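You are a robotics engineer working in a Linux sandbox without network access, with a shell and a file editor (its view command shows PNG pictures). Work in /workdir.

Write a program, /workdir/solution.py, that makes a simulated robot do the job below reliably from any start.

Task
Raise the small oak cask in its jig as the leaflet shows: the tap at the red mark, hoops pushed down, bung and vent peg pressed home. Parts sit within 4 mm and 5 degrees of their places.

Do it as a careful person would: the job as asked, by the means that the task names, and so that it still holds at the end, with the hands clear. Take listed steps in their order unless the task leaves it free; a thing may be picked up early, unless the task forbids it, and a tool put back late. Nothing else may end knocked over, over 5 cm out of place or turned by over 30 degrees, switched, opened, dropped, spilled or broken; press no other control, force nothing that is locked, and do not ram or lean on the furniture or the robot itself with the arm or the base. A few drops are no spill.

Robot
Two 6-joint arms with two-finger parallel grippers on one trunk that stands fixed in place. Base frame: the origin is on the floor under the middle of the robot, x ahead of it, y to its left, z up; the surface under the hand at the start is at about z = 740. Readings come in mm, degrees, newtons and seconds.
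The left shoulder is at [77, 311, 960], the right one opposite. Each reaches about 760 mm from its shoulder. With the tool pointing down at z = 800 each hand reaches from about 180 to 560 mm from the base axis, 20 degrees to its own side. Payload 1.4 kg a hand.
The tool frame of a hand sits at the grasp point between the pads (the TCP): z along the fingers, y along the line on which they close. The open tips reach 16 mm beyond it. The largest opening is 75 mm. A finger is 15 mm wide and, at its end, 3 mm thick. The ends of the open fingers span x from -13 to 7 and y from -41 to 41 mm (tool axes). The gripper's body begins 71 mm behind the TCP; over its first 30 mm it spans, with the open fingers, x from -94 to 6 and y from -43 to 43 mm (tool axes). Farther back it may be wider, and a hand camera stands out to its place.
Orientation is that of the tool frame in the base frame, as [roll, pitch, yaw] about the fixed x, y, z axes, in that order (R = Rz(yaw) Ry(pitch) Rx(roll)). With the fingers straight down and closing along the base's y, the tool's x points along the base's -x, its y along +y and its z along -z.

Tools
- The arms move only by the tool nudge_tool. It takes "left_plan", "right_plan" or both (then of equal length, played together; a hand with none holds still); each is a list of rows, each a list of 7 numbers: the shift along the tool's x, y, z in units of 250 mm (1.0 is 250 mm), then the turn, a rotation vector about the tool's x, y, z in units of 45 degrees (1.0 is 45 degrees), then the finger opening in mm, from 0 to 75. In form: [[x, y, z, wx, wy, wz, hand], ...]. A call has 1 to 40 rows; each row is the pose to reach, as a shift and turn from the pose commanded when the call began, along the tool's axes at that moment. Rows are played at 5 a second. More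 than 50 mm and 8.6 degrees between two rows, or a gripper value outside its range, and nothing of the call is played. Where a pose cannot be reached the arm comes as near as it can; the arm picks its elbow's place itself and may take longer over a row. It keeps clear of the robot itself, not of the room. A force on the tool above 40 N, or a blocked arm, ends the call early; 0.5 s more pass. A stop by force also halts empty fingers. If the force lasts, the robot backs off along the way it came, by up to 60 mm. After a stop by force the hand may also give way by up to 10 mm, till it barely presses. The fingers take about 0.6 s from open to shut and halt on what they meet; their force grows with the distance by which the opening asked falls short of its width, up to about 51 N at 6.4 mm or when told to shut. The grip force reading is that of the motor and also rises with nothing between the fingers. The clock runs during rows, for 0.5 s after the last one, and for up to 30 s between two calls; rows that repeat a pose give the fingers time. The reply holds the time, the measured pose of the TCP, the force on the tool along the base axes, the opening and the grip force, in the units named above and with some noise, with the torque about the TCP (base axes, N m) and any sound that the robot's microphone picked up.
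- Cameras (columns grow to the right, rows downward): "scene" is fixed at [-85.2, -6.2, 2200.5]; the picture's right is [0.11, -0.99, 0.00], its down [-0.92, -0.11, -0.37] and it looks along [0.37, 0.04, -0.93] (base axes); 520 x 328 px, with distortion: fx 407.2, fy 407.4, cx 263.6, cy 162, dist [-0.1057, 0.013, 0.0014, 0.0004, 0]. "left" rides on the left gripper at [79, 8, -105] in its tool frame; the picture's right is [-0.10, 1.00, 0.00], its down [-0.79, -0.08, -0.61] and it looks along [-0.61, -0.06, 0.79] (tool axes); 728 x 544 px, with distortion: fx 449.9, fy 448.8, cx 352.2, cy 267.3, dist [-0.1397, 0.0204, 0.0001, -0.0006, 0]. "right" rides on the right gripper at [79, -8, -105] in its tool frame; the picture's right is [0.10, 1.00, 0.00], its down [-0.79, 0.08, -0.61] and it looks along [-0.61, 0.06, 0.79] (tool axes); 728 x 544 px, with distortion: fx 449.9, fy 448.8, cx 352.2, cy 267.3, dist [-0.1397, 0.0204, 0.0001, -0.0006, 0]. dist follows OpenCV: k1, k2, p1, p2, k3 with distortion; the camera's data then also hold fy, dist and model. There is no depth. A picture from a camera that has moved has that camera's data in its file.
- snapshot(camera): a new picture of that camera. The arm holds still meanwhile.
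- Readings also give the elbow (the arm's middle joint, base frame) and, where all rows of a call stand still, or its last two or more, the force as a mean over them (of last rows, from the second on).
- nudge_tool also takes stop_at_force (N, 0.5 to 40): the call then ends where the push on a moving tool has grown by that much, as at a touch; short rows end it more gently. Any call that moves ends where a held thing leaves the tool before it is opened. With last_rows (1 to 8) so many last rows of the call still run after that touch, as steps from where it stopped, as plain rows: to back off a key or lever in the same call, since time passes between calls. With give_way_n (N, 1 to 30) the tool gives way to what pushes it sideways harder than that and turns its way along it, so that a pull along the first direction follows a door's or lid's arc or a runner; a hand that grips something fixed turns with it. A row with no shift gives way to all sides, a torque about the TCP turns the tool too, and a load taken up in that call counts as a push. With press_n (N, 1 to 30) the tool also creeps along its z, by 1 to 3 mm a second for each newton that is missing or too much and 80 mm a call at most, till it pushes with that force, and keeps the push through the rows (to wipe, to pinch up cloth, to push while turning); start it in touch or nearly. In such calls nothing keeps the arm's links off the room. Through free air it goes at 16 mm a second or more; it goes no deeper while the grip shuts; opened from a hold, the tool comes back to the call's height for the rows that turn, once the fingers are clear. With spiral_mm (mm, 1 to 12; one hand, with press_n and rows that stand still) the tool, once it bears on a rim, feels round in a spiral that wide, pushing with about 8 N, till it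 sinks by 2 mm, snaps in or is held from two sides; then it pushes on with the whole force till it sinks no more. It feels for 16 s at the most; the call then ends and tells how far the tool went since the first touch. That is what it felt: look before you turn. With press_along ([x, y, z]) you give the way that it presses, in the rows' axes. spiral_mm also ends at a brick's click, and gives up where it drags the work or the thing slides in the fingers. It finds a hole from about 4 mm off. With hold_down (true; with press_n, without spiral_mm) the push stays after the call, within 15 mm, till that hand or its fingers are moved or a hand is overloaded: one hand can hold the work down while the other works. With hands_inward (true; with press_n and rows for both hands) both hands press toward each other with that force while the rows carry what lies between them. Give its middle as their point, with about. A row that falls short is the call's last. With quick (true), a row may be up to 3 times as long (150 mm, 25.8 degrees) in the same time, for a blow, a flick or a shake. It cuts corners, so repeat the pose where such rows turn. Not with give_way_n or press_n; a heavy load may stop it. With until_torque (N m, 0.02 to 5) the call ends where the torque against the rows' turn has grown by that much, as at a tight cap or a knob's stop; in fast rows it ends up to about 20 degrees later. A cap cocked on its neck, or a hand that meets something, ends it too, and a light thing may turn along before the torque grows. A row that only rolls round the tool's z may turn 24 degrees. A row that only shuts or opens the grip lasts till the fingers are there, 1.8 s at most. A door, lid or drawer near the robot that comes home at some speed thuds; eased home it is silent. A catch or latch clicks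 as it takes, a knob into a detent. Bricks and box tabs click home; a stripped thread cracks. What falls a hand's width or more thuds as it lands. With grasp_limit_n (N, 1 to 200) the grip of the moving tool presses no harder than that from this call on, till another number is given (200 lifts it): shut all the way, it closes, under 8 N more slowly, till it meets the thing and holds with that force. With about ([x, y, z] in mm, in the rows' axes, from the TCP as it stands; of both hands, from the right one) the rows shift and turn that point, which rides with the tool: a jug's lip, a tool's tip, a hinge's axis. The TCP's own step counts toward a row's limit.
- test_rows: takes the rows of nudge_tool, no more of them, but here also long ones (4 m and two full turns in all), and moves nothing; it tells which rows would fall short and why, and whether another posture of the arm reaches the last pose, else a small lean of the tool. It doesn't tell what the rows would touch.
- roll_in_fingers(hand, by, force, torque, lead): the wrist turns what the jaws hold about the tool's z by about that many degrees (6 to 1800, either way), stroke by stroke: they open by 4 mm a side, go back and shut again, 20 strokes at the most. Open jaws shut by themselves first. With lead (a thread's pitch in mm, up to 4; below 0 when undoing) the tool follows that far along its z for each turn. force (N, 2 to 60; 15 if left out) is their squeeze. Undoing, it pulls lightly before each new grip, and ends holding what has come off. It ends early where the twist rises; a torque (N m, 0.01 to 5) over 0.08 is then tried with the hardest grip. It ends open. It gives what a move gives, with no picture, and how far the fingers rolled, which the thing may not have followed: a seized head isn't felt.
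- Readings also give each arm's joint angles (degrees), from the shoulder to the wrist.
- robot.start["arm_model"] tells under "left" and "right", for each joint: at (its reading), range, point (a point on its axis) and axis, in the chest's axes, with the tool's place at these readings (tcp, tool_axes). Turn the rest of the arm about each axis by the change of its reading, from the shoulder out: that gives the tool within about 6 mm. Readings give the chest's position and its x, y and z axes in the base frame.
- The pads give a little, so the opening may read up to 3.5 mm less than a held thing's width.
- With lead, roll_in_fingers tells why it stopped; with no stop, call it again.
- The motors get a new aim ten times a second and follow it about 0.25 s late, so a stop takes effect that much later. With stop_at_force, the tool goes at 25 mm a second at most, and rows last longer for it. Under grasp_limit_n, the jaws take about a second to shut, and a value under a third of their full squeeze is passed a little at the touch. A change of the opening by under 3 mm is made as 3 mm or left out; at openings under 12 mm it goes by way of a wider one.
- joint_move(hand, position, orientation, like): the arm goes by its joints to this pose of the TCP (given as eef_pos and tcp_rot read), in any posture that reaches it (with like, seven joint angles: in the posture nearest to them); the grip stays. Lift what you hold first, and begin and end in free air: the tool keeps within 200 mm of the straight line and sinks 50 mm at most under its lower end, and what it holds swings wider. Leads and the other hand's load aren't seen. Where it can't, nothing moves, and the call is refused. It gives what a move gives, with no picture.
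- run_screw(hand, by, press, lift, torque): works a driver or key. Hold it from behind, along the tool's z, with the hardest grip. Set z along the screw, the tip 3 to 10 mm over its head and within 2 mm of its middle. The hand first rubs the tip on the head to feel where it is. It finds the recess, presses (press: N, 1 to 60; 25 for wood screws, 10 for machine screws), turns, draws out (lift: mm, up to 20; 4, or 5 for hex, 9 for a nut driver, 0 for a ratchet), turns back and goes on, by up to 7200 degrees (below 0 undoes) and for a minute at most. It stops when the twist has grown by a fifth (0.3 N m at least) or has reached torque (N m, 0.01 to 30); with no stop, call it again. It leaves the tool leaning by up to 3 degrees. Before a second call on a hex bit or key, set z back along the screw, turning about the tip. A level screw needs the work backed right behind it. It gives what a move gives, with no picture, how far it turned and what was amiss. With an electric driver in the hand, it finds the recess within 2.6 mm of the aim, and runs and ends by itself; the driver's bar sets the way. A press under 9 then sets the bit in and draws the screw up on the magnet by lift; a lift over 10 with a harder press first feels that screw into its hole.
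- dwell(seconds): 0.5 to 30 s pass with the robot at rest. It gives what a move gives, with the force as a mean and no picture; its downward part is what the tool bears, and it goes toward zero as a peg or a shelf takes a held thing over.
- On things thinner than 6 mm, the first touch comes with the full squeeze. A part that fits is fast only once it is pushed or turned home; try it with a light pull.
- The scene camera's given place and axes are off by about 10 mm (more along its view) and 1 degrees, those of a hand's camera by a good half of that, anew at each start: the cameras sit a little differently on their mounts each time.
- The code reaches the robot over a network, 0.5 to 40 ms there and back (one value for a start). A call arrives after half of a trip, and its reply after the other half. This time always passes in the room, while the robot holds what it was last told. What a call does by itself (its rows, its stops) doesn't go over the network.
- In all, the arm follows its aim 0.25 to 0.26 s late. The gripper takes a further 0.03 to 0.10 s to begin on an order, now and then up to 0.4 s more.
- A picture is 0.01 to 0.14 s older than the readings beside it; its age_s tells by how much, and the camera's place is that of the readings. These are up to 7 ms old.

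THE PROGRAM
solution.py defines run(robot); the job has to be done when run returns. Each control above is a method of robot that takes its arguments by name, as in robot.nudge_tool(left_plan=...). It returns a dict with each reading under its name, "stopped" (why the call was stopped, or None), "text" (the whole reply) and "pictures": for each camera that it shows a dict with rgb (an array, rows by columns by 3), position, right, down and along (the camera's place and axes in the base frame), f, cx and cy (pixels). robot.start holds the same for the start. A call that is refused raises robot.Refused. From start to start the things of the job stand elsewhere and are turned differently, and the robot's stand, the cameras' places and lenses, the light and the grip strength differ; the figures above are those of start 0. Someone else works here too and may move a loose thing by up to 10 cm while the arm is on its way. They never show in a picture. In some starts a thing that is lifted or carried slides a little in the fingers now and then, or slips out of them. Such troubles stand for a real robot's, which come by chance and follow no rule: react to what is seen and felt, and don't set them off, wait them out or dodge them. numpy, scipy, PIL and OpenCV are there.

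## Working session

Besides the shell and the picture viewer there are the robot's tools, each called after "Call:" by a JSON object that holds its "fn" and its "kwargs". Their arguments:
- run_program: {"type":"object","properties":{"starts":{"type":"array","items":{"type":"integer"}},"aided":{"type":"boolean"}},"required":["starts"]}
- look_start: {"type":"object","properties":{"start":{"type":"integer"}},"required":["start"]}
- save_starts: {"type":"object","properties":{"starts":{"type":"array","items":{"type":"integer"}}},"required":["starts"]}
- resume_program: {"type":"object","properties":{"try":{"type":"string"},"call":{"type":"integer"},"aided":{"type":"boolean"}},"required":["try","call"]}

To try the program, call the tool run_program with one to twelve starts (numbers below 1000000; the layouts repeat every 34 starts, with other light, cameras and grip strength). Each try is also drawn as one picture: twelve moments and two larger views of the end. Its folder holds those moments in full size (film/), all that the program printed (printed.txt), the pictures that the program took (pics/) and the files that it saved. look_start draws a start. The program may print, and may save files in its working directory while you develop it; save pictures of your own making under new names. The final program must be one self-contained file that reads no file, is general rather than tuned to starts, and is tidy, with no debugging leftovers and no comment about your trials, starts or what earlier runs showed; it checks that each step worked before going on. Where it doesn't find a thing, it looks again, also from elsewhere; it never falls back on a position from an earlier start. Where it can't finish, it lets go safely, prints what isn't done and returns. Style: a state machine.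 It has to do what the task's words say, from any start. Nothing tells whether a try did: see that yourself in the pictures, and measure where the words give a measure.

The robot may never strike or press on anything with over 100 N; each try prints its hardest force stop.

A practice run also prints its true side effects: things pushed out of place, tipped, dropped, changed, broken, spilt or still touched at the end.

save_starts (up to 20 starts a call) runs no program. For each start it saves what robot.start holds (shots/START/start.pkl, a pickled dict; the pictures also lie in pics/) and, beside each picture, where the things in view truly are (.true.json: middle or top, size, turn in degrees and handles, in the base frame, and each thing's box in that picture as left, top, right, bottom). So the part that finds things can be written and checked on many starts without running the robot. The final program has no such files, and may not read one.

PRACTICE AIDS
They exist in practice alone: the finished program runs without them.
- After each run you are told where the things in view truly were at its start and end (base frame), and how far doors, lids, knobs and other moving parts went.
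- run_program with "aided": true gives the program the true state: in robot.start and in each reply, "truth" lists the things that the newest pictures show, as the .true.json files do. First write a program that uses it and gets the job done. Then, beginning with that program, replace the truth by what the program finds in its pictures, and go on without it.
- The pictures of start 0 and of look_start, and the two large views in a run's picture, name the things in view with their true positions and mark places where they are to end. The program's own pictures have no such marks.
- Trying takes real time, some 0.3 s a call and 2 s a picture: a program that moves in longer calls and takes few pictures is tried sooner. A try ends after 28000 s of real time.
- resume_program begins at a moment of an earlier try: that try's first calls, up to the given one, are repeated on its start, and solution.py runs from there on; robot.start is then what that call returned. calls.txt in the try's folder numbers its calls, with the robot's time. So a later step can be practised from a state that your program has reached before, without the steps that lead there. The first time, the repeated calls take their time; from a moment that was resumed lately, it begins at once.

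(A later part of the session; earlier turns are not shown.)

```bash
cd /workdir/dev; wc -l src/*; cat src/67_survey*; cat src/87_top*
```

```text
   116 src/10_geom.py
   144 src/20_kin.py
   159 src/30_shape.py
    23 src/35_parts.py
    51 src/36_parts.py
   300 src/40_sight.py
   324 src/50_arm.py
   178 src/60_cell.py
   122 src/65_find.py
    65 src/67_survey.py
   225 src/70_grasp.py
   124 src/75_plan.py
   229 src/80_handle.py
   132 src/82_fetch.py
   108 src/85_steps.py
   226 src/87_top.py
   108 src/89_search.py
   177 src/90_job.py
  2811 total


FLAT_PARTS = {"first iron hoop": IRON, "second iron hoop": IRON, "copper hoop": COPPER, "bottom": BOTTOM, "head": HEAD}
SWEEPS = [{"left": [(430, 400), (660, 420), (660, 120), (500, 90)], "right": [(440, -380), (660, -250), (400, -130), (600, -30)]},
          {"left": [(350, 250), (550, 520), (750, 450), (700, 250), (720, 30)],
           "right": [(330, 0), (350, -300), (520, -470), (720, -330), (700, -100)]}]


def look_down(cell, arm, spot, distance=(300, 420)):
    """A picture of a spot on the table from as steeply above as the arm can get; None if it cannot."""
    target = np.r_[spot[:2], TABLE + 10]
    arm.local = np.eye(4)
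    options = cell.viewpoints(arm, target, distance, (35, 88))
    options = options[arm.gaps(options) > 20] if len(options) else options
    if not len(options):
        return None
    steep = unit((arm.tool(options) @ arm.calibration.mount())[:, :3, 3] - target)[:, 2]
    clear = cell.visible(arm, options, target + ring(35, 0, 6), []).mean(1)
    try:
        arm.travel(options[np.argmax(steep + clear - np.abs(options[:, 4:]).sum(1) / 300)], 75)
    except NoWay:
        return None
    return cell.look(arm)


def find_all(cell, views):
    """Adds what is not known yet, and returns the names of what is still missing."""
    cell.renew(views)
    missing = [name for name in ("first rack", "second rack") if name not in cell.bodies and not find_rack(cell, views, name)]
    if not any(stave.shape is TAP_STAVE for stave in cell.staves()) and not find_tap(cell, views):
        missing.append("tap stave")
    missing += [name for name, shape in FLAT_PARTS.items() if name not in cell.bodies and not find_flat(cell, views, name, shape)]
    if "tray" not in cell.bodies and not find_tray(cell, views):
        missing.append("tray")
    return missing


def survey(cell):
    """Sweeps the table with both hand cameras, calibrates the arms on the jig and finds all parts."""
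    views = [cell.view_of(arm, cell.robot.start["pictures"][arm.hand]) for arm in cell.arms.values()]
    for view in views:
        cell.sight_fingers(view)
        cell.arms[view.hand].calibration.update(np.eye(4), np.zeros(3))
    for arm in sorted(cell.arms.values(), key=lambda arm: -arm.tool()[2, 3]):
        cell.park(arm)
    missing = ["jig"]
    for sweep in SWEEPS:
        for arm in cell.arms.values():
            views += filter(None, (look_down(cell, arm, spot) for spot in sweep[arm.hand]))
            if "jig" not in cell.bodies:
                at = next((at for at in map(cell.sight_jig, views[:-5:-1]) if at is not None), None)
                if at is not None:
                    cell.add("jig", JIG, at)
            if "jig" in cell.bodies and len(arm.calibration.sightings) < 4:
                views += cell.calibrate(arm, (280, 380), 6 if cell.jig_free else 4)
                cell.jig_free = False
            cell.park(arm)
        missing = find_all(cell, views) if "jig" in cell.bodies else missing
        if not missing:
            find_leaflet(cell, views)
            first, second = cell.bodies["first iron hoop"], cell.bodies["second iron hoop"]
            if norm(first.centre() - cell.bodies["jig"].centre()) > norm(second.centre() - cell.bodies["jig"].centre()):
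                first.pose, second.pose = second.pose, first.pose
            return
    raise Trouble("not found: " + ", ".join(missing))


# ---------------------------------------------------------------- the top of the cask

def leaning(cell, slots, angles):
    return cell.bodies["jig"].pose @ SLOTS[slots] @ shift(*FOOT) @ turn(1, angles) @ shift(*-FOOT)


def view_cask(cell, marks, elevation):
    """A picture of some points of the cask (jig frame), by the nearest free arm that can take it; aligned with the jig."""
    jig = cell.bodies["jig"]
    for arm in sorted(cell.arms.values(), key=lambda arm: norm(arm.tool()[:2, 3] - jig.pose[:2, 3])):
        if not arm.held and watch(cell, arm, apply(jig.pose, np.r_[marks, ring(110, 14, 4, 45)]), elevation=elevation):
            return align(cell, cell.look(arm), footing(cell), apply(jig.pose, marks.mean(0)))
    raise Trouble("no camera can get a view of the cask")


def rim_lines(cell, view):
    """For each slot, the outward lean at which the bright line of a stave's rim shows best, and how clearly it does."""
    angles, (a, r) = np.arange(-2, 8, 0.2), grid(np.radians(np.linspace(-13, 13, 7)), [58.8, 54.3, 63.8])
    rims = apply(leaning(cell, np.arange(10)[:, None], angles), np.c_[r * np.cos(a), r * np.sin(a), 150 + 0 * r])
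    pixels, shown = view.shows(rims.reshape(-1, len(r), 3))
    light, shown = [each.reshape(10, len(angles), 7, 3) for each in (sample(view.light()[1], pixels).mean(-1), shown)]
    ridge = np.sort((light[..., 0] - light[..., 1:].max(-1)) * shown.all(-1), -1)[..., -4]
    return np.maximum(angles[ridge.argmax(1)], 0), ridge.max(1)


def measure_leans(cell):
    """Gives the staves in the jig the leans that their rims show. Returns those whose rims are not to be seen."""
    unseen = {slot_of(cell, stave): stave for stave in cell.staves() if stave.stand is cell.bodies["jig"]}
    for elevation in ((45, 85), (65, 88), (30, 48)):
        if unseen:
            with suppress(Trouble):
                marks = apply(SLOTS[list(unseen)], ring(72, 152, 24)[[-1, 1]]).reshape(-1, 3)
                leans, clarity = rim_lines(cell, view_cask(cell, marks, elevation))
                for slot in set(np.flatnonzero(clarity > 0.2)) & set(unseen):
                    unseen.pop(slot).pose = leaning(cell, slot, leans[slot])
    return list(unseen.values())


def crown(cell):
    """What stands at the top of the cask, as marks for the cameras."""
    marks = [body for body in cell.group(cell.bodies["jig"]) if body.pose[2, 3] > TABLE + 100]
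    return marks if cell.bodies["head"] in marks else marks + cell.staves()


def hover(cell, move, anchors):
    """Lines the held part up just above where it enters the cask. Returns that pose, and the arms that watch."""
    arm, body, other = move.arm, move.body, cell.other(move.arm)
    target = bring(cell, move, entries(cell, body))
    marks = apply(target, np.r_[ring(body.shape.half[0] + 2, 1, 8), ring(body.shape.half[0] + 2, 12, 8)])
    planned = [arm.q, arm.calibration.solve(raised(target, -10) @ inv(arm.grip))[0]]
    eyes = [other] * watch(cell, other, marks, [body], planned, arm.tool()[:3, 1], (25, 65)) + [arm]
    sight_held(cell, arm, eyes, anchors, 2.0)
    steer(arm, raised(target, 13), within=2.0, tries=2)
    if not sight_held(cell, arm, eyes, anchors, 0.8):
        raise Trouble(f"the {body.name} is not seen in the fingers")
    return target, eyes


def work_in(arm, target, azimuth, steps):
    """Takes the held part through steps that shift and tip it toward an azimuth.

    A step gives the shift, the height, the tip that lowers that side, and the forces toward that side and down;
    without forces it goes through free air. Returns the height that the part has got to.
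    """
    side = turn(2, azimuth - heading(target[:, 0]))[:3, 0]
    for out, z, tip, *forces in steps:
        at = tipped(target, azimuth, out, z, tip)
        if forces:
            bear(arm, at, forces[0] * side - forces[1] * UP)
        else:
            steer(arm, at, within=max(z / 2, 2.5), tries=2)
    return offset(target, arm.held)[2]


def lift_off(cell, arm, target, eyes, anchors):
    """Takes the held part back up after it has failed to go in, and looks at it anew."""
    work_in(arm, target, 0, [(0, max(offset(target, arm.held)[2], -8), 0), (0, 13, 0)])
    sight_held(cell, arm, eyes, anchors)


def hoop_heights(cell, view, hoop):
    """Heights above the jig of a hoop's lower edge along the side that faces a camera, where its colour shows."""
    jig, radius = cell.bodies["jig"].pose, hoop.shape.half[0]
    heights = SEATS[hoop.name] + np.arange(-12, 66 if hoop.shape is COPPER else 30, 0.5)
    a, z = grid(np.radians(heading(apply(inv(jig), view.pose[:3, 3])) + np.linspace(-48, 48, 25)), heights)
    pixels, shown = view.shows(apply(jig, np.c_[radius * np.cos(a), radius * np.sin(a), z]).reshape(25, -1, 3))
    contrast = (TONES[hoop.shape.tubes[0][4]] - TONES[KIND["oak"]]) * [0, 1, 1]
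    metal = sample(view.light()[1], pixels) @ TO_TONES @ contrast / (contrast @ contrast)
    step = ndimage.convolve1d(metal, np.repeat([0.1, -0.1], 10), mode="nearest") * ndimage.minimum_filter1d(shown, 21)
    step = step.reshape(5, 5, -1).mean(1)
    return heights[step.argmax(1)][step.max(1) > 0.3]


def check_hoop(cell, hoop):
    """Makes sure by sight that a hoop is down on its seat."""
    hoop.pose = cell.bodies["jig"].pose @ shift(0, 0, SEATS[hoop.name])
    for elevation in ((15, 40), (45, 60)):
        heights = hoop_heights(cell, view_cask(cell, ring(75, SEATS[hoop.name] + 8, 12), elevation), hoop)
        if len(heights) > 1 and abs(np.median(heights) - SEATS[hoop.name]) < 3.5:
            return
    raise Trouble(f"the {hoop.name} is not seen on its seat")


def check_seated(cell, body, eyes, anchors):
    """Makes sure by sight that the head, the bung or the peg is home."""
    seat = body.pose = cell.bodies["jig"].pose @ shift(0, 0, SEATS[body.name])
    if not seen(locate(cell, [cell.look(eye) for eye in eyes], anchors, body, [1, 1, 2, 1, 1, 0.01]), 0.5) or not is_home(cell, body):
        raise Trouble(f"the {body.name} is not seen on its seat")
    body.pose = seat


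def ways_down(cell, arm):
    """Azimuths and depths at which to lower the copper hoop past the staves' ledges: by the fingers, or aslant.

    The tap draws its stave outward, so that side is avoided.
    """
    jig = cell.bodies["jig"].pose
    fingers = heading(arm.tool()[:3, 3] - jig[:3, 3])
    from_tap = wrap(fingers - heading(-jig[:, 0]))
    ways = [(fingers, 27), (fingers + np.copysign(70, from_tap), 24)]
    return ways if abs(from_tap) > 55 else ways[::-1]


def fit_copper_hoop(cell, move):
    """Hooks the hoop over the staves that lean out, draws it across the others and works it down."""
    arm, hoop, jig, anchors = move.arm, move.body, cell.bodies["jig"], footing(cell)
    target, eyes = hover(cell, move, anchors)
    azimuth, hooked, drawn = plan_hooking(cell)
    work_in(arm, raised(target, hooked), azimuth, [(0, 13, 8), (0, 1, 8)])
    over = work_in(arm, raised(target, drawn), azimuth, [(-1.5, 0, 8, 0, 0), (-1.5, -6, 2.5, 0, 0.2), (-1.5, -15, 0, 0, 0.3)]) < -6.5
    for side, depth in ways_down(cell, arm) if over else ():
        work_in(arm, target, side, [(3, 6 - depth, 2, 0, 0.3), (2, -depth, 6, 0, 0.5)])
        sight_held(cell, arm, eyes[:1], anchors)
        if apply(inv(target) @ hoop.pose, ring(68, 0, 24))[:, 2].min() < -25:
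            break
    else:
        lift_off(cell, arm, target, eyes, anchors)
        raise Trouble("the copper hoop has not gone over the staves")
    let_go(arm, move.pinch)
    for stave in cell.staves():
        stave.pose = jig.pose @ SLOTS[slot_of(cell, stave)]
    check_hoop(cell, hoop)


def fit_top_hoop(cell, move):
    """Hooks the hoop over the rim across from the fingers, and pushes it down."""
    arm, anchors = move.arm, crown(cell)
    target, eyes = hover(cell, move, anchors)
    across = heading(target[:3, 3] - arm.tool()[:3, 3])
    steps = [(5, 13, 5), (5, 1.5, 5), (0, -0.5, 5, -0.6, 0.1), (0, -4, 1.5, -0.5, 0.7), (0, -8, 0, 0, 0.7)]
    for aside in (0, 60, -60):
        if work_in(arm, target, across + aside, steps) < -4.5:
            break
        lift_off(cell, arm, target, eyes, anchors)
    else:
        raise Trouble("the top hoop has not gone over the rim")
    let_go(arm, move.pinch)
    check_hoop(cell, move.body)


def set_head(cell, move):
    """Dips one edge of the head inside the rim, slides it up to the staves and presses it down level."""
    arm, anchors = move.arm, crown(cell)
    target, eyes = hover(cell, move, anchors)
    near = heading(arm.kinematics.base - target[:3, 3])
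    steps = [(-5, 10, 5), (-5, 0, 5, 0, 0.2), (0, -2, 5, 0.7, 0.2), (0, -4, 1.5, 0.6, 0.8), (0, -12, 0, 0, 1.5)]
    for aside in (0, 120, -120):
        if work_in(arm, target, near + aside, steps) < -4.5:
            break
        lift_off(cell, arm, target, eyes, anchors)
    else:
        raise Trouble("the head has not gone inside the rim")
    work_in(arm, target, 0, [(0, -12, 0, 0, 3), (0, -12, 0, 0, 0.5)])
    let_go(arm, move.pinch)
    check_seated(cell, move.body, eyes, anchors)


def in_hole(cell, body):
    """Whether a body is the bung or the peg and stands in its hole, pressed home or not."""
    if body.shape not in (BUNG, PEG):
        return False
    error = offset(cell.bodies["jig"].pose @ shift(0, 0, SEATS[body.name]), body)
    return norm(error[:2]) < 12 and -9 < error[2] < 10.5 and tilt(body.pose) < 18


def insert_plug(cell, move):
    """Feels the bung or the peg into its hole. One that was picked up lying is let go, to be taken anew from above."""
    arm, plug, anchors = move.arm, move.body, crown(cell)
    target, eyes = hover(cell, move, anchors)
    for _ in range(4):
        steer(arm, raised(target, 5))
        sight_held(cell, arm, eyes, anchors, 0.5)
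        steer(arm, raised(target, 4))
        bear(arm, raised(target, -2), -0.8 * UP)
        for radius in (2.5, 5):
            if offset(target, plug)[2] > -2.5:
                stir(arm, raised(target, -2), radius, 0.8)
        bear(arm, raised(target, -3), -4 * UP)
        if offset(target, plug)[2] > -6:
            arm.thrust(raised(target, -4) @ inv(arm.grip), -15 * UP, arm.grip[:3, 3])
        if cell.snapped or offset(target, plug)[2] < -5:
            break
        lift_off(cell, arm, target, eyes, anchors)
    else:
        raise Trouble(f"the {plug.name} has not found its hole")
    if move.pinch is not PINCHES[plug.shape]:
        let_go(arm, move.pinch)


def press_home(cell, move):
    """Presses the held bung or peg ever harder, until it is heard to snap in; failing that, looks at how deep it sits."""
    arm, plug, jig = move.arm, move.body, cell.bodies["jig"]
    seat = jig.pose @ shift(0, 0, SEATS[plug.name]) @ turn(2, heading((inv(jig.pose) @ plug.pose)[:, 0]))
    arm.shut(move.pinch.width)
    for force in (15, 24, 31, 40):
        if arm.held and in_hole(cell, plug) and not cell.snapped:
            arm.thrust(raised(seat, 2) @ inv(arm.grip), -force * UP, arm.grip[:3, 3])
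    if not cell.snapped and not in_hole(cell, plug):
        raise Trouble(f"the {plug.name} has left its hole under the push")
    arm.take(None)
    plug.pose, plug.stand = seat, jig if cell.snapped else None
    let_go(arm, move.pinch)
    if not cell.snapped:
        check_seated(cell, plug, [arm], crown(cell))
```

```bash
cd /workdir/dev; cat src/65_find*; cat src/90_job*
```

```text
# ---------------------------------------------------------------- finding things

WHOLE_TABLE = (540.0, 40.0), (330.0, 600.0)


def refine(cell, views, body, sigma, riders=(), pivot=np.eye(4)):
    """Fits a body, with all that rides on it, to the three views that show it best. Returns how well it fits."""
    group = [body, *riders]
    points = apply(body.pose, body.shape.skin())

    def scene(view):
        return [other for other in cell.scene(view) if other not in group] + group

    def merit(view, shown):
        return -shown / norm(view.pose[:3, 3] - body.pose[:3, 3])

    views = sorted(views, key=lambda view: merit(view, view.shows(points)[1].mean()))[:6]
    if len(views) > 3:
        views = sorted(views, key=lambda view: merit(view, expect(view, body, scene(view)).firm.sum()))[:3]
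    loose = Loose(body, sigma, pivot, riders)
    cameras = [Loose(view, [1.5, 1.5, 1.5, 0.3, 0.3, 0.3]) for view in views] if len(views) > 1 else []
    results = fit(views, group, scene, [loose, *cameras], [loose])
    for camera in cameras:
        camera.set(np.zeros(6))
    result = results[body]
    result.riders = [results[rider].share for rider in riders]
    return result


def seen(result, least=0.62):
    return result is not None and result.share > least and result.count > 10


def vacant(cell, body, skip=()):
    """Whether a body is clear of all that is known."""
    points = apply(body.pose, 0.8 * body.shape.skin() * [1, 1, 0.5] + body.shape.middle * [0.2, 0.2, 0.5])
    return all(other.shape.distance(apply(inv(other.pose), points), np.zeros(len(points))).min() > -4
               and norm(other.pose[:3, 3] - body.pose[:3, 3]) > 15
               for other in cell.bodies.values() if other is not body and other not in skip)


def find_rack(cell, views, name, region=WHOLE_TABLE):
    """Adds a rack that is not known yet, and the staves that stand in it."""
    for at, _ in candidates(views, RACK, np.arange(-180, 0, 4), *region, 12, step=4.0):
        if not vacant(cell, Body(name, RACK, at)):
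            continue
        trials = []
        for flip in (0, 180):
            rack = Body(name, RACK, at @ shift(*RACK.middle[:2], 0) @ turn(2, flip) @ shift(*-RACK.middle[:2], 0))
            staves = [Body(f"{name} stave {k}", STAVE, rack.pose @ socket, rack) for k, socket in enumerate(SOCKETS)]
            result = refine(cell, views, rack, [6, 6, 0.3, 0.08, 0.08, 2.5], staves)
            trials.append((result.share + np.mean(result.riders), result, rack, staves))
        _, result, rack, staves = max(trials, key=lambda trial: trial[0])
        if seen(result) and np.median(result.riders) > 0.4 and vacant(cell, rack):
            cell.bodies.update({body.name: body for body in (rack, *staves)})
            return True
    return False


def find_tap(cell, views):
    """Marks the stave that shows brass on its round face."""
    def brass(stave):
        spots = apply(stave.pose, np.stack(grid([74, 82], [-3, 3], [40, 46]), -1))
        facing = [view for view in views if apply(inv(stave.pose), view.pose[:3, 3])[0] > 90]
        shown = [(view, *view.shows(spots)) for view in facing]
        return np.mean([view.chance([KIND["brass"]], pixels[None]).mean() for view, pixels, ok in shown if ok.all()] or [0])

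    stave = max(cell.staves(), key=brass, default=None)
    if stave is None or brass(stave) < 0.25:
        return False
    stave.shape = TAP_STAVE
    return True


def find_flat(cell, views, name, shape, region=WHOLE_TABLE):
    """Adds a hoop or a lid that lies on the table, or moves it to where it lies now."""
    with cell.without(cell.bodies.get(name)):
        for at, _ in candidates(views, shape, [0], *region, 6):
            trial = Body(name, shape, at)
            if vacant(cell, trial) and identify(cell, views, trial):
                break
        else:
            return False
    cell.bodies.setdefault(name, trial).pose = trial.pose
    return True


def identify(cell, views, body):
    """Fits a flat part near its supposed pose. The two lids differ only in their inner edges."""
    result = refine(cell, views, body, [6, 6, 0.5, 0.3, 0.3, 12 * (body.shape is BOTTOM)])
    if body.shape is BOTTOM and seen(result):
        turned = [Body(body.name, BOTTOM, body.pose @ turn(2, 36 * k)) for k in range(5)]
        fits = [(refine(cell, views, each, [0.7, 0.7, 0.3, 0.2, 0.2, 1]), each.pose) for each in turned]
        result, body.pose = max(fits, key=lambda pair: pair[0].faint)
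    return seen(result) and (result.faint > 0.62 or body.shape not in (BOTTOM, HEAD))


def find_tray(cell, views, region=WHOLE_TABLE):
    """Adds the tray with the bung and the vent peg in it."""
    for spot, _ in candidates(views, BUNG, [0], *region, 3, shift(0, 0, TRAY_SEATS["bung"][2, 3])):
        for at, _ in candidates(views, TRAY, np.arange(-180, 0, 10), spot[:2, 3], (45, 45), 2):
            yaw = heading(at[:, 0]) + 180 * (apply(inv(at), spot[:3, 3])[0] > 0)
            tray = Body("tray", TRAY, spot @ turn(2, yaw) @ inv(TRAY_SEATS["bung"]))
            riders = [Body(name, shape, tray.pose @ TRAY_SEATS[name], tray) for name, shape in (("bung", BUNG), ("peg", PEG))]
            result = refine(cell, views, tray, [4, 4, 0.5, 0.3, 0.3, 10], riders)
            if seen(result) and result.riders[0] > 0.5:
                cell.bodies.update({body.name: body for body in (tray, *riders)})
                return True
    return False


def find_leaflet(cell, views):
    """Puts the leaflet's fence at the near edge of the wide white patch beyond the jig."""
    x, y = np.arange(cell.bodies["jig"].pose[0, 3] + 110, 1000, 4), np.arange(-450, 650, 10)
    white = ndimage.binary_opening(mosaic(views, x, y, 0, [KIND["unknown"]])[0][0] > 0.4, np.ones((3, 8)))
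    wide = np.flatnonzero(white.sum(1) > 18)
    if len(wide):
        span = y[white[wide[0]:wide[0] + 5].any(0)]
        cell.leaflet.shape = Shape().box(0, 200, span[0] - 15, span[-1] + 15, -20, 330, "unknown", False)
        cell.leaflet.pose = on_table(x[wide[0]] - 6, 0) @ turn(1, 12)


# ---------------------------------------------------------------- the job

PLACERS = {"first iron hoop": lay_in_jig, "bottom": lay_in_jig, "copper hoop": fit_copper_hoop,
           "second iron hoop": fit_top_hoop, "head": set_head, "bung": insert_plug, "peg": insert_plug}
PATIENCE = 7


class Job:
    """The state machine. Each state is a method that does one step and returns the next state.

    survey -> choose -> [arrange | hand_over] -> fetch -> place -> [inspect | press] -> choose ... -> finish
    A trouble leads to recover, and from there back to the step, to search, or in the end to give_up.
    """

    def __init__(self, robot):
        self.cell = Cell(robot)
        self.surveyed, self.move, self.origins = False, None, {}
        self.fewest, self.setbacks, self.arranged, self.trouble = np.inf, 0, 0, None

    def run(self, state):
        while state:
            try:
                state = state()
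            except Exception as trouble:
                self.trouble, self.setbacks = trouble, self.setbacks + 1
                print(f"{state.__name__}: {trouble}")
                state = self.recover if self.setbacks < PATIENCE else self.give_up

    def remaining(self):
        """The parts that are not in place yet, in the leaflet's order."""
        parts = [self.cell.bodies[name] for name in SEATS]
        return [part for part in parts[:2] + self.cell.staves() + parts[2:] if part.stand is not self.cell.bodies["jig"]]

    def carrying(self):
        """The move whose arm has the part in its fingers, if any."""
        moves = filter(None, [self.move, self.move and self.move.lifting])
        return next((move for move in moves if move.arm.held), None)

    def survey(self):
        with self.cell.wary():
            survey(self.cell)
        self.surveyed = True
        return self.choose

    def choose(self):
        cell, parts = self.cell, self.remaining()
        self.move, self.origins, cell.snapped = None, {}, False
        if len(parts) < self.fewest:
            self.fewest, self.setbacks, self.arranged = len(parts), 0, 0
        if not parts:
            return self.finish
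        self.move = plan_move(cell, parts[0], entries(cell, parts[0])) if parts[0].name in SEATS else StavePlanner(cell).first_move()
        if self.move is None:
            raise Trouble(f"no arm can put the {parts[0].name} in its place")
        body = self.move.body
        self.origins[body] = body.stand, body.pose
        if not ready(self.move.lifting or self.move):
            return self.arrange
        if in_hole(cell, body):
            return self.press
        return self.hand_over if self.move.lifting else self.fetch

    def arrange(self):
        """Turns, shifts or shoves a part that cannot be taken as it lies."""
        cell, body = self.cell, self.move.body
        self.arranged += 1
        if self.arranged > 2 * PATIENCE:
            raise Trouble(f"the {body.name} cannot be brought within reach")
        turning = body.shape is BOTTOM and plan_turn(cell, body, entries(cell, body))
        if turning:
            square_up(cell, turning)
            return self.choose
        shifting = plan_shift(cell, self.move.lifting or self.move)
        if shifting:
            self.move = shifting
            return self.fetch
        if body.centre()[2] < TABLE + 50:
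            shove(cell, body)
        return self.search

    def hand_over(self):
        """Has the other arm pick up a lying stave and hold it out upright."""
        if not self.carrying():
            pick(self.cell, self.move.lifting)
        offer(self.cell, self.move)
        return self.fetch

    def fetch(self):
        pick(self.cell, self.move)
        return self.place

    def place(self):
        cell, body, jig = self.cell, self.move.body, self.cell.bodies["jig"]
        if self.move.spots is not None:
            lay_down(cell, self.move, self.move.spots)
            return self.choose
        if body.name not in SEATS:
            clear, body.stand = stand_in_slot(cell, self.move), jig
            return self.choose if clear and self.remaining()[0].shape is not COPPER else self.inspect
        PLACERS[body.name](cell, self.move)
        if body.shape in (BUNG, PEG):
            return self.press if self.move.arm.held else self.choose
        body.stand = jig
        return self.choose

    def inspect(self):
        """Looks whether all staves in the jig still stand, and how they lean."""
        carrying = self.carrying()
        if carrying:
            self.cell.park(carrying.arm)
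        missing = measure_leans(self.cell)
        if not missing:
            return self.place if carrying else self.choose
        if carrying:
            set_aside(self.cell, carrying)
        self.origins = {stave: (stave.stand, stave.pose) for stave in missing}
        return self.search

    def press(self):
        if not self.move.arm.held:
            grasp(self.cell, self.move)
        press_home(self.cell, self.move)
        self.move.body.stand = self.cell.bodies["jig"]
        return self.choose

    def recover(self):
        """Lifts the hands clear and decides where to go on. A plug in its hole stays there, as it would lift the head."""
        if not self.surveyed:
            return self.survey
        for arm in self.cell.arms.values():
            if arm.held and in_hole(self.cell, arm.held):
                let_go(arm, self.move.pinch)
            back_off(arm)
        carrying = self.carrying()
        if carrying is None:
            return self.choose if self.cell.snapped and self.move.body.stand else self.search
        if self.setbacks % 3 == 0:
            set_aside(self.cell, carrying)
            return self.search
        if carrying is not self.move:
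            return self.hand_over
        return self.inspect if carrying.body.shape is COPPER else self.place

    def search(self):
        """Finds the parts that may have left the origins noted for them."""
        for body, origin in list(self.origins.items()):
            last = body.pose
            try:
                search(self.cell, body, *origin)
            except Exception:
                body.pose, body.stand = last, None
                raise
            if is_home(self.cell, body) and not in_hole(self.cell, body):
                body.stand = self.cell.bodies["jig"]
            del self.origins[body]
        return self.choose

    def finish(self):
        """Takes both hands clear of the work."""
        for arm in sorted(self.cell.arms.values(), key=lambda arm: -arm.tool()[2, 3]):
            with suppress(Exception):
                self.cell.park(arm)

    def give_up(self):
        if self.carrying():
            with suppress(Exception):
                set_aside(self.cell, self.carrying())
        undone = ", ".join(part.name for part in self.remaining()) if self.surveyed else "all parts"
        print(f"Giving up: {self.trouble}. Not in place: {undone}.")
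        return self.finish


def run(robot):
    job = Job(robot)
    job.run(job.survey)
```

```bash
cd /workdir/dev; cat src/80_handle.py; cat src/60_cell.py
```

```text
# ---------------------------------------------------------------- handling

IN_HAND = np.array([1.3, 1.2, 1.3, 0.5, 1.5, 0.5])
SLIDING = np.array([True, False, True, False, True, False])
STANDING = np.array([0.5, 1.2, 0.4, 0.5, 1.6, 0.8])
IN_GROOVE = np.array([1, 1, 0.3, 0.5, 0.7, 1])
IN_SOCKET = np.array([0.8, 1, 0.3, 0.5, 0.7, 0.2])
BERTH = 62.0        # what a resting arm keeps from a working one


def footing(cell):
    """The jig and what lies at the foot of the cask, as marks for the cameras."""
    return [body for body in cell.group(cell.bodies["jig"]) if body.pose[2, 3] < TABLE + 40 and body not in cell.staves()]


def offset(target, body, point=(0, 0, 0)):
    """How far a point of a body is from where a target pose has it, in the target's axes."""
    return apply(inv(target) @ body.pose, point) - point


def loose_camera(view, middle, doubt, riders=()):
    return Loose(view, doubt * np.array([1, 1, 0.6, 0.16, 0.16, 0.16]), inv(view.pose) @ shift(*middle), riders)


def align(cell, view, anchors, middle, doubt=3.0):
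    """Corrects the pose of a fresh view, and of its arm near a point, against things whose places are known.

    The view is marked as astray if they should show in it but do not.
    """
    arm = cell.arms[view.hand]
    if anchors:
        loose = loose_camera(view, middle, doubt, [arm.held] if arm.held else [])
        results = fit([view], anchors, cell.scene, [loose], [loose]).values()
        if not any(seen(result, 0.55) for result in results):
            loose.set(np.zeros(6))
            view.astray = any(result.count > 12 for result in results)
    arm.local = view.pose @ inv(arm.calibration.tool(view.q) @ arm.calibration.mount())
    return view


def locate(cell, views, anchors, body, sigma, pivot=np.eye(4), doubt=3.0, wider=3.0):
    """Fits a body to fresh views, which are aligned with the anchors. Returns how well it fits; None if it is not seen.

    A poor fit is tried again with a wider sigma. If it stays poor, the body keeps its pose.
    """
    middle, anchors = body.centre(), [anchor for anchor in anchors if anchor is not body]
    for view in views:
        align(cell, view, anchors, middle, doubt)
    trials = [(0.45, None, {thing: thing.pose for thing in (body, *views)})]
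    for freedom, handicap in ((1.0, 0.0), (wider, 0.07)):
        loose = Loose(body, np.multiply(freedom, sigma), pivot)
        cameras = [loose_camera(view, middle, doubt) for view in views if anchors]
        result = fit(views, [*anchors, body], cell.scene, [loose, *cameras], [loose])[body]
        trials.append((result.overall - handicap, result, {thing: thing.pose for thing in (body, *views)}))
        for thing, at in trials[0][2].items():
            thing.pose = at
        if result.overall > 0.8:
            break
    _, result, poses = max(trials, key=lambda trial: trial[0])
    for thing, at in poses.items():
        thing.pose = at
    for view in views:
        align(cell, view, [], middle)
    for arm in cell.arms.values():
        if arm.held is body:
            arm.take(body)
        arm.carry()
    return result


def sight_held(cell, arm, eyes, anchors, doubt=1.0):
    """Corrects where an arm's load is, from the cameras of some arms.

    A load can slide far only in the plane of the pads, and the other arm's camera alone tells little else.
    """
    sigma = doubt * IN_HAND * np.where(SLIDING | (arm in eyes), 1, 0.3)
    views = [cell.look(eye) for eye in eyes]
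    return locate(cell, views, anchors, arm.held, sigma, inv(arm.grip) @ shift(0, 0, 10), wider=1 + 2 * SLIDING)


def go(cell, arm, posture, opening=None):
    """Travels to a posture; the other arm is parked first if it is in the way."""
    other = cell.other(arm)
    arm.local = np.eye(4)
    if not other.held and apart(arm.spheres(posture[None]), other.spheres(other.q))[0] < BERTH:
        cell.park(other)
    try:
        arm.travel(posture, opening)
    except NoWay:
        cell.park(other)
        arm.travel(posture, opening)


def watch(cell, arm, points, skip=(), planned=(), along=np.zeros(3), elevation=(15, 60)):
    """Brings an arm's camera to where it sees the points, clear of the postures planned for the other arm.

    A line of sight that follows the given direction is preferred. If there is no such place, the arm is parked.
    Returns whether it watches.
    """
    other, middle = cell.other(arm), points.mean(0)
    arm.local = np.eye(4)
    for distance in ((180, 300), (280, 430)):
        options = np.r_[[arm.q], cell.viewpoints(arm, middle, distance, elevation, 12000, 170)]
        for posture in planned:
            options = options[apart(arm.spheres(options), other.spheres(posture)) > BERTH] if len(options) else options
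        if not len(options):
            continue
        gaps, shown = arm.gaps(options), cell.visible(arm, options, points, skip).mean(1)
        sight = (arm.tool(options) @ arm.calibration.mount())[:, :3, 3] - middle
        merit = 8 * shown - norm(sight) / 100 - norm((options - arm.q) * arm.LEVER) / 700
        merit += 0.4 * (options == arm.q).all(1) + np.minimum(gaps, 40) / 30 + np.abs(unit(sight[:, :2]) @ along[:2])
        rise = np.degrees(np.arcsin(unit(sight)[:, 2]))
        able = (gaps > 18) & (shown > 0.2) & (rise > elevation[0] - 5) & (rise < elevation[1] + 5)
        for posture in options[able][np.argsort(-merit[able])[:3]]:
            with suppress(NoWay):
                if (posture != arm.q).any():
                    arm.travel(posture, 75)
                return True
    cell.park(arm)
    return False


def reach_for(cell, move):
    """Brings the open fingers round a part, looking at it twice on the way."""
    arm, body, pinch = move.arm, move.body, move.pinch
    in_jig = body.stand is cell.bodies["jig"]
    anchors = footing(cell) if in_jig else cell.group(body.stand)
    go(cell, arm, arm.calibration.solve(raised(body.pose @ move.grasp, pinch.lift))[0], pinch.opening)
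    for height, doubt in ((pinch.depth + 5, 4.0), (0, 1.5)):
        if body.shape in (STAVE, TAP_STAVE) and anchors:
            sigma, pivot = (1 + doubt / 4) * IN_GROOVE if in_jig else IN_SOCKET, shift(*FOOT)
        elif anchors:
            sigma, pivot = [1, 1, 0.5, 0.6, 0.6, 1], np.eye(4)
        else:
            sigma, pivot = doubt * np.array([1, 1, 0.6, 0.16, 0.16, 0.5]), shift(*apply(move.grasp, [0, 0, 10]))
        view = cell.look(arm)
        if not locate(cell, [view], anchors, body, sigma, pivot, doubt) or view.astray and not in_jig and body.stand is not cell.refound:
            raise Trouble(f"the {body.name} is not where it was")
        arm.settle(raised(body.pose @ move.grasp, height), 1.5 + height / 8, (0, 0, 12), 2 if height else 3)


def grasp(cell, move):
    """Closes the fingers on a part and makes sure that they have it."""
    arm, body, pinch, hold = move.arm, move.body, move.pinch, move.hold
    reach_for(cell, move)
    arm.shut(pinch.width, squeeze=pinch.squeeze)
    if pinch is BY_FACES and not 6 < arm.width < 9.2:
        hold = raised(hold, 3.5 * np.sign(arm.width - 8))
        arm.set_opening(pinch.opening)
        arm.settle(body.pose @ hold, 1.5, (0, 0, 12), 2)
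        arm.shut(pinch.width)
    if not 0.55 * pinch.width - 0.3 < arm.width < pinch.width + 4:
        let_go(arm, pinch)
        raise Trouble(f"the fingers have missed the {body.name}")
    body.pose, body.stand, cell.refound = arm.tool() @ inv(hold), None, None
    arm.take(body)


def pick(cell, move):
    """Takes a part, from where it sits or from the other hand, and lifts it clear."""
    arm, giver, body = move.arm, cell.other(move.arm), move.body
    slot = slot_of(cell, body)
    away = move.pinch.lift * UP if slot is None else body.pose[:3, :3] @ way_in(cell, slot)
    grasp(cell, move)
    if giver.held is body:
        giver.take(None)
        giver.set_opening(65)
        giver.slide(giver.tool() @ shift(0, 0, -35))
    arm.ease(raised(arm.tool(), 24), fade=0)
    arm.slide(raised(arm.tool(), away - 24 * UP))


def bring(cell, move, targets):
    """Carries the held part to above the best of its targets, and returns that one."""
    arm, pinch = move.arm, move.pinch
    for hold in (inv(arm.grip), move.hold):
        index = cheapest(arm, arm.held, pinch, hold[None], np.zeros(1), targets)[2]
        if index is not None:
            go(cell, arm, arm.calibration.solve(raised(targets[index], pinch.lift) @ hold)[0])
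            return targets[index]
    raise Trouble(f"the {arm.held.name} cannot be set down as it is held")


def within_reach(arm, targets, point):
    """The least tip of the held part about one of its points that lets the arm reach all the targets."""
    a, b = grid(*[np.arange(-4, 4.1, 0.5)] * 2)
    tips = shift(*point) @ turn(0, a) @ turn(1, b) @ shift(*-point)
    room = arm.solve(targets[:, None] @ tips @ inv(arm.grip))[1].min(0)
    return tips[np.argmax(np.minimum(room, 5) - 0.7 * np.hypot(a, b))]


def steer(arm, target, point=(0, 0, 0), within=1.0, tries=3):
    """Moves the held part through free air to a pose, with most care for one of its points."""
    arm.settle(target @ inv(arm.grip), within, apply(arm.grip, point), tries)


def bear(arm, target, force, point=(0, 0, 0), fade=2, tremor=1.5):
    """Moves the held part to a pose while one of its points pushes with a force (N, in the pose's axes)."""
    arm.ease(target @ inv(arm.grip), 2.0, target[:3, :3] @ force, apply(arm.grip, point), fade, tremor)


def stir(arm, target, radius, down):
    """Rubs the held part round a pose under a light push, so that it finds its hole."""
    spiral = ring(radius, 0, 12)[np.arange(13) % 12] * np.interp(range(13), [0, 2, 8, 12], [0.3, 1, 1, 0])[:, None]
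    arm.ease(target @ shift(*spiral.T) @ inv(arm.grip), 4.0, -down * UP, arm.grip[:3, 3], 2, 1.5)


def let_go(arm, pinch):
    """Opens the fingers a little and lifts them off. If they jam between other things, they open less."""
    arm.take(None)
    arm.ease(arm.tool(), fade=4, tremor=1.2)
    low, rise = arm.tool(), pinch.depth + 4
    for slack in (RELEASE, 3.5):
        arm.set_opening(pinch.width + slack)
        arm.ease(raised(low, rise), fade=0, tremor=1.5)
        if arm.tool()[2, 3] - low[2, 3] > 0.4 * rise:
            return arm.slide(raised(arm.tool(), pinch.lift - rise))
    raise Trouble(f"the {arm.hand} fingers do not come free")


def back_off(arm):
    """Frees a hand that may be in touch with something: empty fingers open a little, and the hand rises."""
    if not arm.held and arm.opening < 1:
        arm.set_opening(arm.width + RELEASE)
    if arm.gaps(arm.q[None], skip=[arm.cell.other(arm)])[0] < 10:
        with suppress(Trouble):
            arm.slide(raised(arm.tool(), 25))


class Cell:
    """The two arms, their cameras, and what is known of the things on the table."""

    def __init__(self, robot):
        self.robot = robot
        self.bodies = {}
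        self.jig_free, self.snapped, self.refound = True, False, None
        self.leaflet = Body("leaflet", Shape().box(0, 200, -170, 430, -20, 330, "unknown", False), on_table(738, 0) @ turn(1, 14))
        self.fences = [self.leaflet, fence(0, 1200, -1200, -575, 0, 930), fence(-300, 168, -600, 600, 0, 880),
                       fence(-300, 120, -340, 340, 0, 990), fence(-300, 95, -160, 160, 0, 1700)]
        self.arms = {hand: Arm(self, hand) for hand in HANDS}

    def other(self, arm):
        return self.arms[HANDS[arm.hand == "left"]]

    def nearest(self, spot):
        """The arm whose base is nearer to a spot."""
        return min(self.arms.values(), key=lambda arm: norm(arm.kinematics.base[:2] - spot[:2]))

    def add(self, name, shape, at):
        self.bodies[name] = Body(name, shape, at)
        return self.bodies[name]

    def staves(self):
        return [body for body in self.bodies.values() if body.shape in (STAVE, TAP_STAVE)]

    def group(self, stand):
        """A stand and all that sits in it."""
        return [body for body in self.bodies.values() if stand is not None and stand in (body, body.stand)]

    @contextmanager
    def without(self, *bodies):
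        """Leaves bodies out of the known things for a while."""
        kept = self.bodies
        self.bodies = {name: body for name, body in kept.items() if body not in bodies}
        try:
            yield
        finally:
            self.bodies = kept

    @contextmanager
    def wary(self):
        """Keeps the arms above anything that may stand on the table unknown."""
        self.fences.append(fence(150, 900, -700, 800, 700, 912))
        try:
            yield
        finally:
            self.fences.pop()

    def note(self, reply):
        self.snapped = self.snapped or "snap" in reply["text"].partition("heard")[2]
        for arm in self.arms.values():
            arm.read(reply)
        return reply

    def gaps(self, points, radii, skip=(), floor=TABLE):
        """Least distance of each set of spheres from the table and the things on it."""
        flat, sizes = points.reshape(-1, 3), np.broadcast_to(radii, points.shape[:-1]).ravel()
        gap = np.minimum(flat[:, 2] - sizes - floor, 80)
        for body in [*self.bodies.values(), *self.fences]:
            if body not in skip:
                box = apply(body.pose, body.shape.corners)
                near = np.flatnonzero(((flat > box.min(0) - 90) & (flat < box.max(0) + 90)).all(1))
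                if len(near):
                    gap[near] = np.minimum(gap[near], body.shape.distance(apply(inv(body.pose), flat[near]), sizes[near]))
        return gap.reshape(points.shape[:-1]).min(-1)

    # looking

    def view_of(self, arm, picture):
        view = View(picture, arm.tool() @ arm.calibration.mount(), arm.hand)
        view.q, view.fingers = arm.q.copy(), hand_shape(round(arm.width, 1))
        view.blockers = self.other(arm).bodies()
        view.cover(apply(arm.tool(), view.fingers.corners[:64].reshape(8, 8, 3)))
        return view

    def look(self, arm):
        self.note(self.robot.dwell(seconds=0.5))
        return self.view_of(arm, self.robot.snapshot(camera=arm.hand)["pictures"][arm.hand])

    def own_hand(self, view):
        return Body("hand", view.fingers, view.pose @ inv(self.arms[view.hand].calibration.mount()))

    def scene(self, view):
        return [*self.bodies.values(), *view.blockers, self.own_hand(view), self.leaflet]

    def renew(self, views):
        """Gives earlier views the camera poses of the present calibration."""
        for view in views:
            calibration = self.arms[view.hand].calibration
            view.pose = calibration.tool(view.q) @ calibration.mount()

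    def viewpoints(self, arm, target, distance, elevation, count=6000, row=140):
        """Free postures from which the arm's camera has the target near the given row of its picture."""
        rng = np.random.default_rng(len(self.bodies))
        azimuth = heading(target - arm.kinematics.base) + rng.uniform(-110, 110, count)
        cameras = (shift(*target) @ turn(2, azimuth) @ turn(1, 90 + rng.uniform(*elevation, count))
                   @ shift(0, 0, -rng.uniform(*distance, count)) @ turn(2, rng.uniform(-180, 180, count))
                   @ turn(0, -np.degrees(np.arctan((267 - row) / 450))))
        q, room = arm.solve(cameras @ inv(arm.calibration.mount()))
        q = q[room > 7][:300]
        return q[arm.gaps(q, skip=[self.other(arm)]) > 22] if len(q) else q

    def visible(self, arm, q, points, skip):
        """For each posture and point, whether the arm's camera would see the point."""
        mount = arm.calibration.mount()
        cameras = arm.tool(q) @ mount
        seen = apply(inv(cameras), points)
        x, y = seen[..., 0] / seen[..., 2], seen[..., 1] / seen[..., 2]
        shown = (seen[..., 2] > 60) & (np.abs(x) < 0.78) & (y > -0.58) & (y < 0.33)
        shown &= np.isinf(hand_shape(round(arm.opening)).cast(mount[:3, 3], unit(seen).reshape(-1, 3) @ mount[:3, :3].T)[0]).reshape(x.shape)
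        tall = [body for body in self.bodies.values() if body not in skip and body.shape.half[2] > 20] + self.other(arm).bodies()
        for k, point in enumerate(points):
            shown[:, k] &= cast(tall, point, unit(cameras[:, :3, 3] - point))[0] > norm(seen[:, k])
        return shown

    def park(self, arm):
        """Takes the arm out of the other's way, to its own side."""
        side = 1 if arm.hand == "left" else -1
        arm.local = np.eye(4)
        arm.travel(np.r_[18.0 * side, arm.FOLDED], opening=None if arm.held else 75)

    # calibration

    def sight_fingers(self, view):
        calibration = self.arms[view.hand].calibration
        hand, kept = self.own_hand(view), view.pose
        view.pose = hand.pose @ calibration.nominal
        loose = Loose(view, 1.3 * calibration.SIGMA[6:12])
        result = fit([view], [hand], lambda view: [hand, *self.bodies.values()], [loose], [loose])[hand]
        if result.share > 0.6:
            calibration.mounts.append((inv(hand.pose) @ view.pose, weight_of(loose.covariance, [0.2] * 3 + [0.1] * 3)))
        view.pose = kept

    def sight_jig(self, view):
        """Finds the jig in a view without trusting the camera's pose; returns where it appears to stand."""
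        calibration = self.arms[view.hand].calibration
        known = self.bodies.get("jig")
        middle, reach = (known.pose[:2, 3], (70, 70)) if known else ((560, 50), (330, 420))
        yaws = heading(known.pose[:, 0]) + np.arange(-9, 10, 3) if known else np.arange(-180, 180, 6)
        for at, _ in candidates([view], JIG, yaws, middle, reach, 1, step=2.5 if known else 4.0):
            jig = Body("jig", JIG, at)
            sight = apply(inv(at), view.pose[:3, 3])
            line = turn(2, heading(sight)) @ turn(1, np.degrees(np.arccos(unit(sight)[2])))
            loose = Loose(jig, [5, 5, 18, 3, 3, 3], shift(0, 0, 14) @ line)
            others = [body for body in self.bodies.values() if body is not known]
            fit([view], [jig], lambda view: [jig, self.own_hand(view), *view.blockers, *others], [loose], [loose])
            kept, loose = view.pose, Loose(view, [12, 12, 12, 3, 3, 3])
            result = fit([view], [jig], lambda view: [jig, self.own_hand(view), *view.blockers, *others], [loose])[jig]
            seen, view.pose = inv(jig.pose) @ view.pose, kept
            if result.share > 0.7 and result.faint > 0.45 and result.count > 40:
                calibration.sightings.append((view.q, seen, weight_of(loose.covariance, [0.5] * 3 + [0.08] * 3)))
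                return at
        return None

    def calibrate(self, arm, distance, count):
        """Looks at the jig from postures that differ as much as they can from those used so far."""
        jig, views = self.bodies["jig"], []
        options = self.viewpoints(arm, jig.pose[:3, 3] + 20 * UP, distance, (40, 88))
        options = options[arm.gaps(options) > 22]
        options = options[self.visible(arm, options, apply(jig.pose, JIG.skin()[:24]), [jig]).mean(1) > 0.75]
        chosen, spread = [], np.array([0.5, 1, 1, 1.3, 1.3, 0.6])
        used = [q for q, _, _ in arm.calibration.sightings] or [arm.q]
        while len(chosen) < min(count, len(options)):
            chosen.append(options[cdist(options * spread, np.array(used + chosen) * spread).min(1).argmax()])
        while chosen:
            try:
                arm.travel(chosen.pop(int(np.argmin(norm((chosen - arm.q) * arm.LEVER)))))
            except NoWay:
                continue
            views.append(self.look(arm))
            if len(arm.calibration.mounts) < 5:
                self.sight_fingers(views[-1])
            self.sight_jig(views[-1])
            jig.pose = arm.calibration.update(jig.pose, np.array([30, 30, 5]) * self.jig_free)
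        return views
```

```bash
cd /workdir/dev; ls ../runs/054* | head -30; cat t65.py; cat st.sh lg.sh; cat ck.py
```

```text
../runs/054_start35:
calls.txt
ckpt_0062.pkl
ckpt_0092.pkl
ckpt_0122.pkl
ckpt_0144.pkl
ckpt_0179.pkl
ckpt_0219.pkl
ckpt_0253.pkl
ckpt_0294.pkl
ckpt_0329.pkl
ckpt_0362.pkl
ckpt_0403.pkl
ckpt_0446.pkl
ckpt_0488.pkl
ckpt_0536.pkl
ckpt_0576.pkl
ckpt_0612.pkl
ckpt_0649.pkl
ckpt_0689.pkl
ckpt_0727.pkl
ckpt_0765.pkl
film
film.png
fits.pkl
log.txt
pics
printed.txt
solution.py

from off import *
r=Run('054_start56'); ks=[k for k,f in enumerate(r.fits) if f['by']=='refine' and 'rack' in f['B'][f['bodies'][0]][0]]
for k in ks[:12]:
    f=r.fits[k]; print(k,f['call'],f['B'][f['bodies'][0]][0],f['B'][f['bodies'][0]][3][:3,3],round(float(heading(f['B'][f['bodies'][0]][3][:,0]))),[round(x['share'],2) for x in f['res']],[v[0]['id'] for v in f['views']])
#!/bin/bash
# st.sh run : troubles and states other than the plain ones
for r in "$@"; do echo == $r; grep -E "STATE|TROUBLE|END|thrust|REPLY|recognise|stand |shoved|laid|leans|hooking" /workdir/runs/$r/log.txt | grep -v -E "STATE (fetch|recover|survey|finish|press)" | sed -E 's/^\[([0-9]+) [0-9]+s [0-9]+s\] +/\1 /; s/(first|second) rack stave [0-9]/st/g; s/ +/ /g; s/\[ /[/g; s/ \]/]/g; s/array//g' | cut -c1-170; done
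#!/bin/bash
# lg.sh run from to : compact log between call numbers
awk -v a=$2 -v b=$3 '{n=substr($1,2)+0; if(n>=a&&n<=b)print}' /workdir/runs/$1/log.txt | grep -v -E "${4:- fit#|CKPT}" | sed -E 's/^\[([0-9]+) [0-9]+s [0-9]+s\] +/\1 /; s/(first|second) rack stave [0-9]/st/g; s/ +/ /g; s/\[ /[/g; s/ \]/]/g' | cut -c1-${5:-150}
from off import *
import io
def load(run,n):
    G={k:v for k,v in vars(sys.modules['core']).items()}
    class U(pickle.Unpickler):
        def persistent_load(s,k): return SimpleNamespace(start=None) if k=='ROBOT' else list(PINCHES.values())[int(k[3:])] if k[:3]=='PIN' and k[3:].isdigit() else list(LYING_PINCHES.values())[int(k[3:])][0] if k[:3]=='LIE' else G['Job' if k=='Job2' else k]
        def find_class(s,m,n): return G['Job' if n=='Job2' else n] if m=='<run_path>' else super().find_class(m,n)
    return U(io.BytesIO(pickle.load(open(f'/workdir/runs/{run}/ckpt_{n:04d}.pkl','rb'))[2])).load()
def views_of(run,cell,a,b):
    r=Run(run); out=[]
    for n,f in zip(r.snaps,r.files):
        if a<=n<=b:
            m=json.load(open(f[:-3]+'json')); hand=f[:-4].split('_')[-1]; arm=cell.arms[hand]
            C=pose(Rotation.from_matrix(np.array([m['right'],m['down'],m['along']]).T).as_matrix(),m['position'])
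            arm.q=arm.kinematics.solve(C@inv(arm.calibration.nominal))[0]; arm.local=np.eye(4); arm.width=75; arm.held=None
            o=cell.other(arm); o.q=np.r_[18.0*(1 if o.hand=='left' else -1),o.FOLDED]; o.local=np.eye(4)
            v=cell.view_of(arm,dict(m,rgb=cv2.imread(f)[:,:,::-1].copy())); v.n=n; out.append(v)
    return out
```

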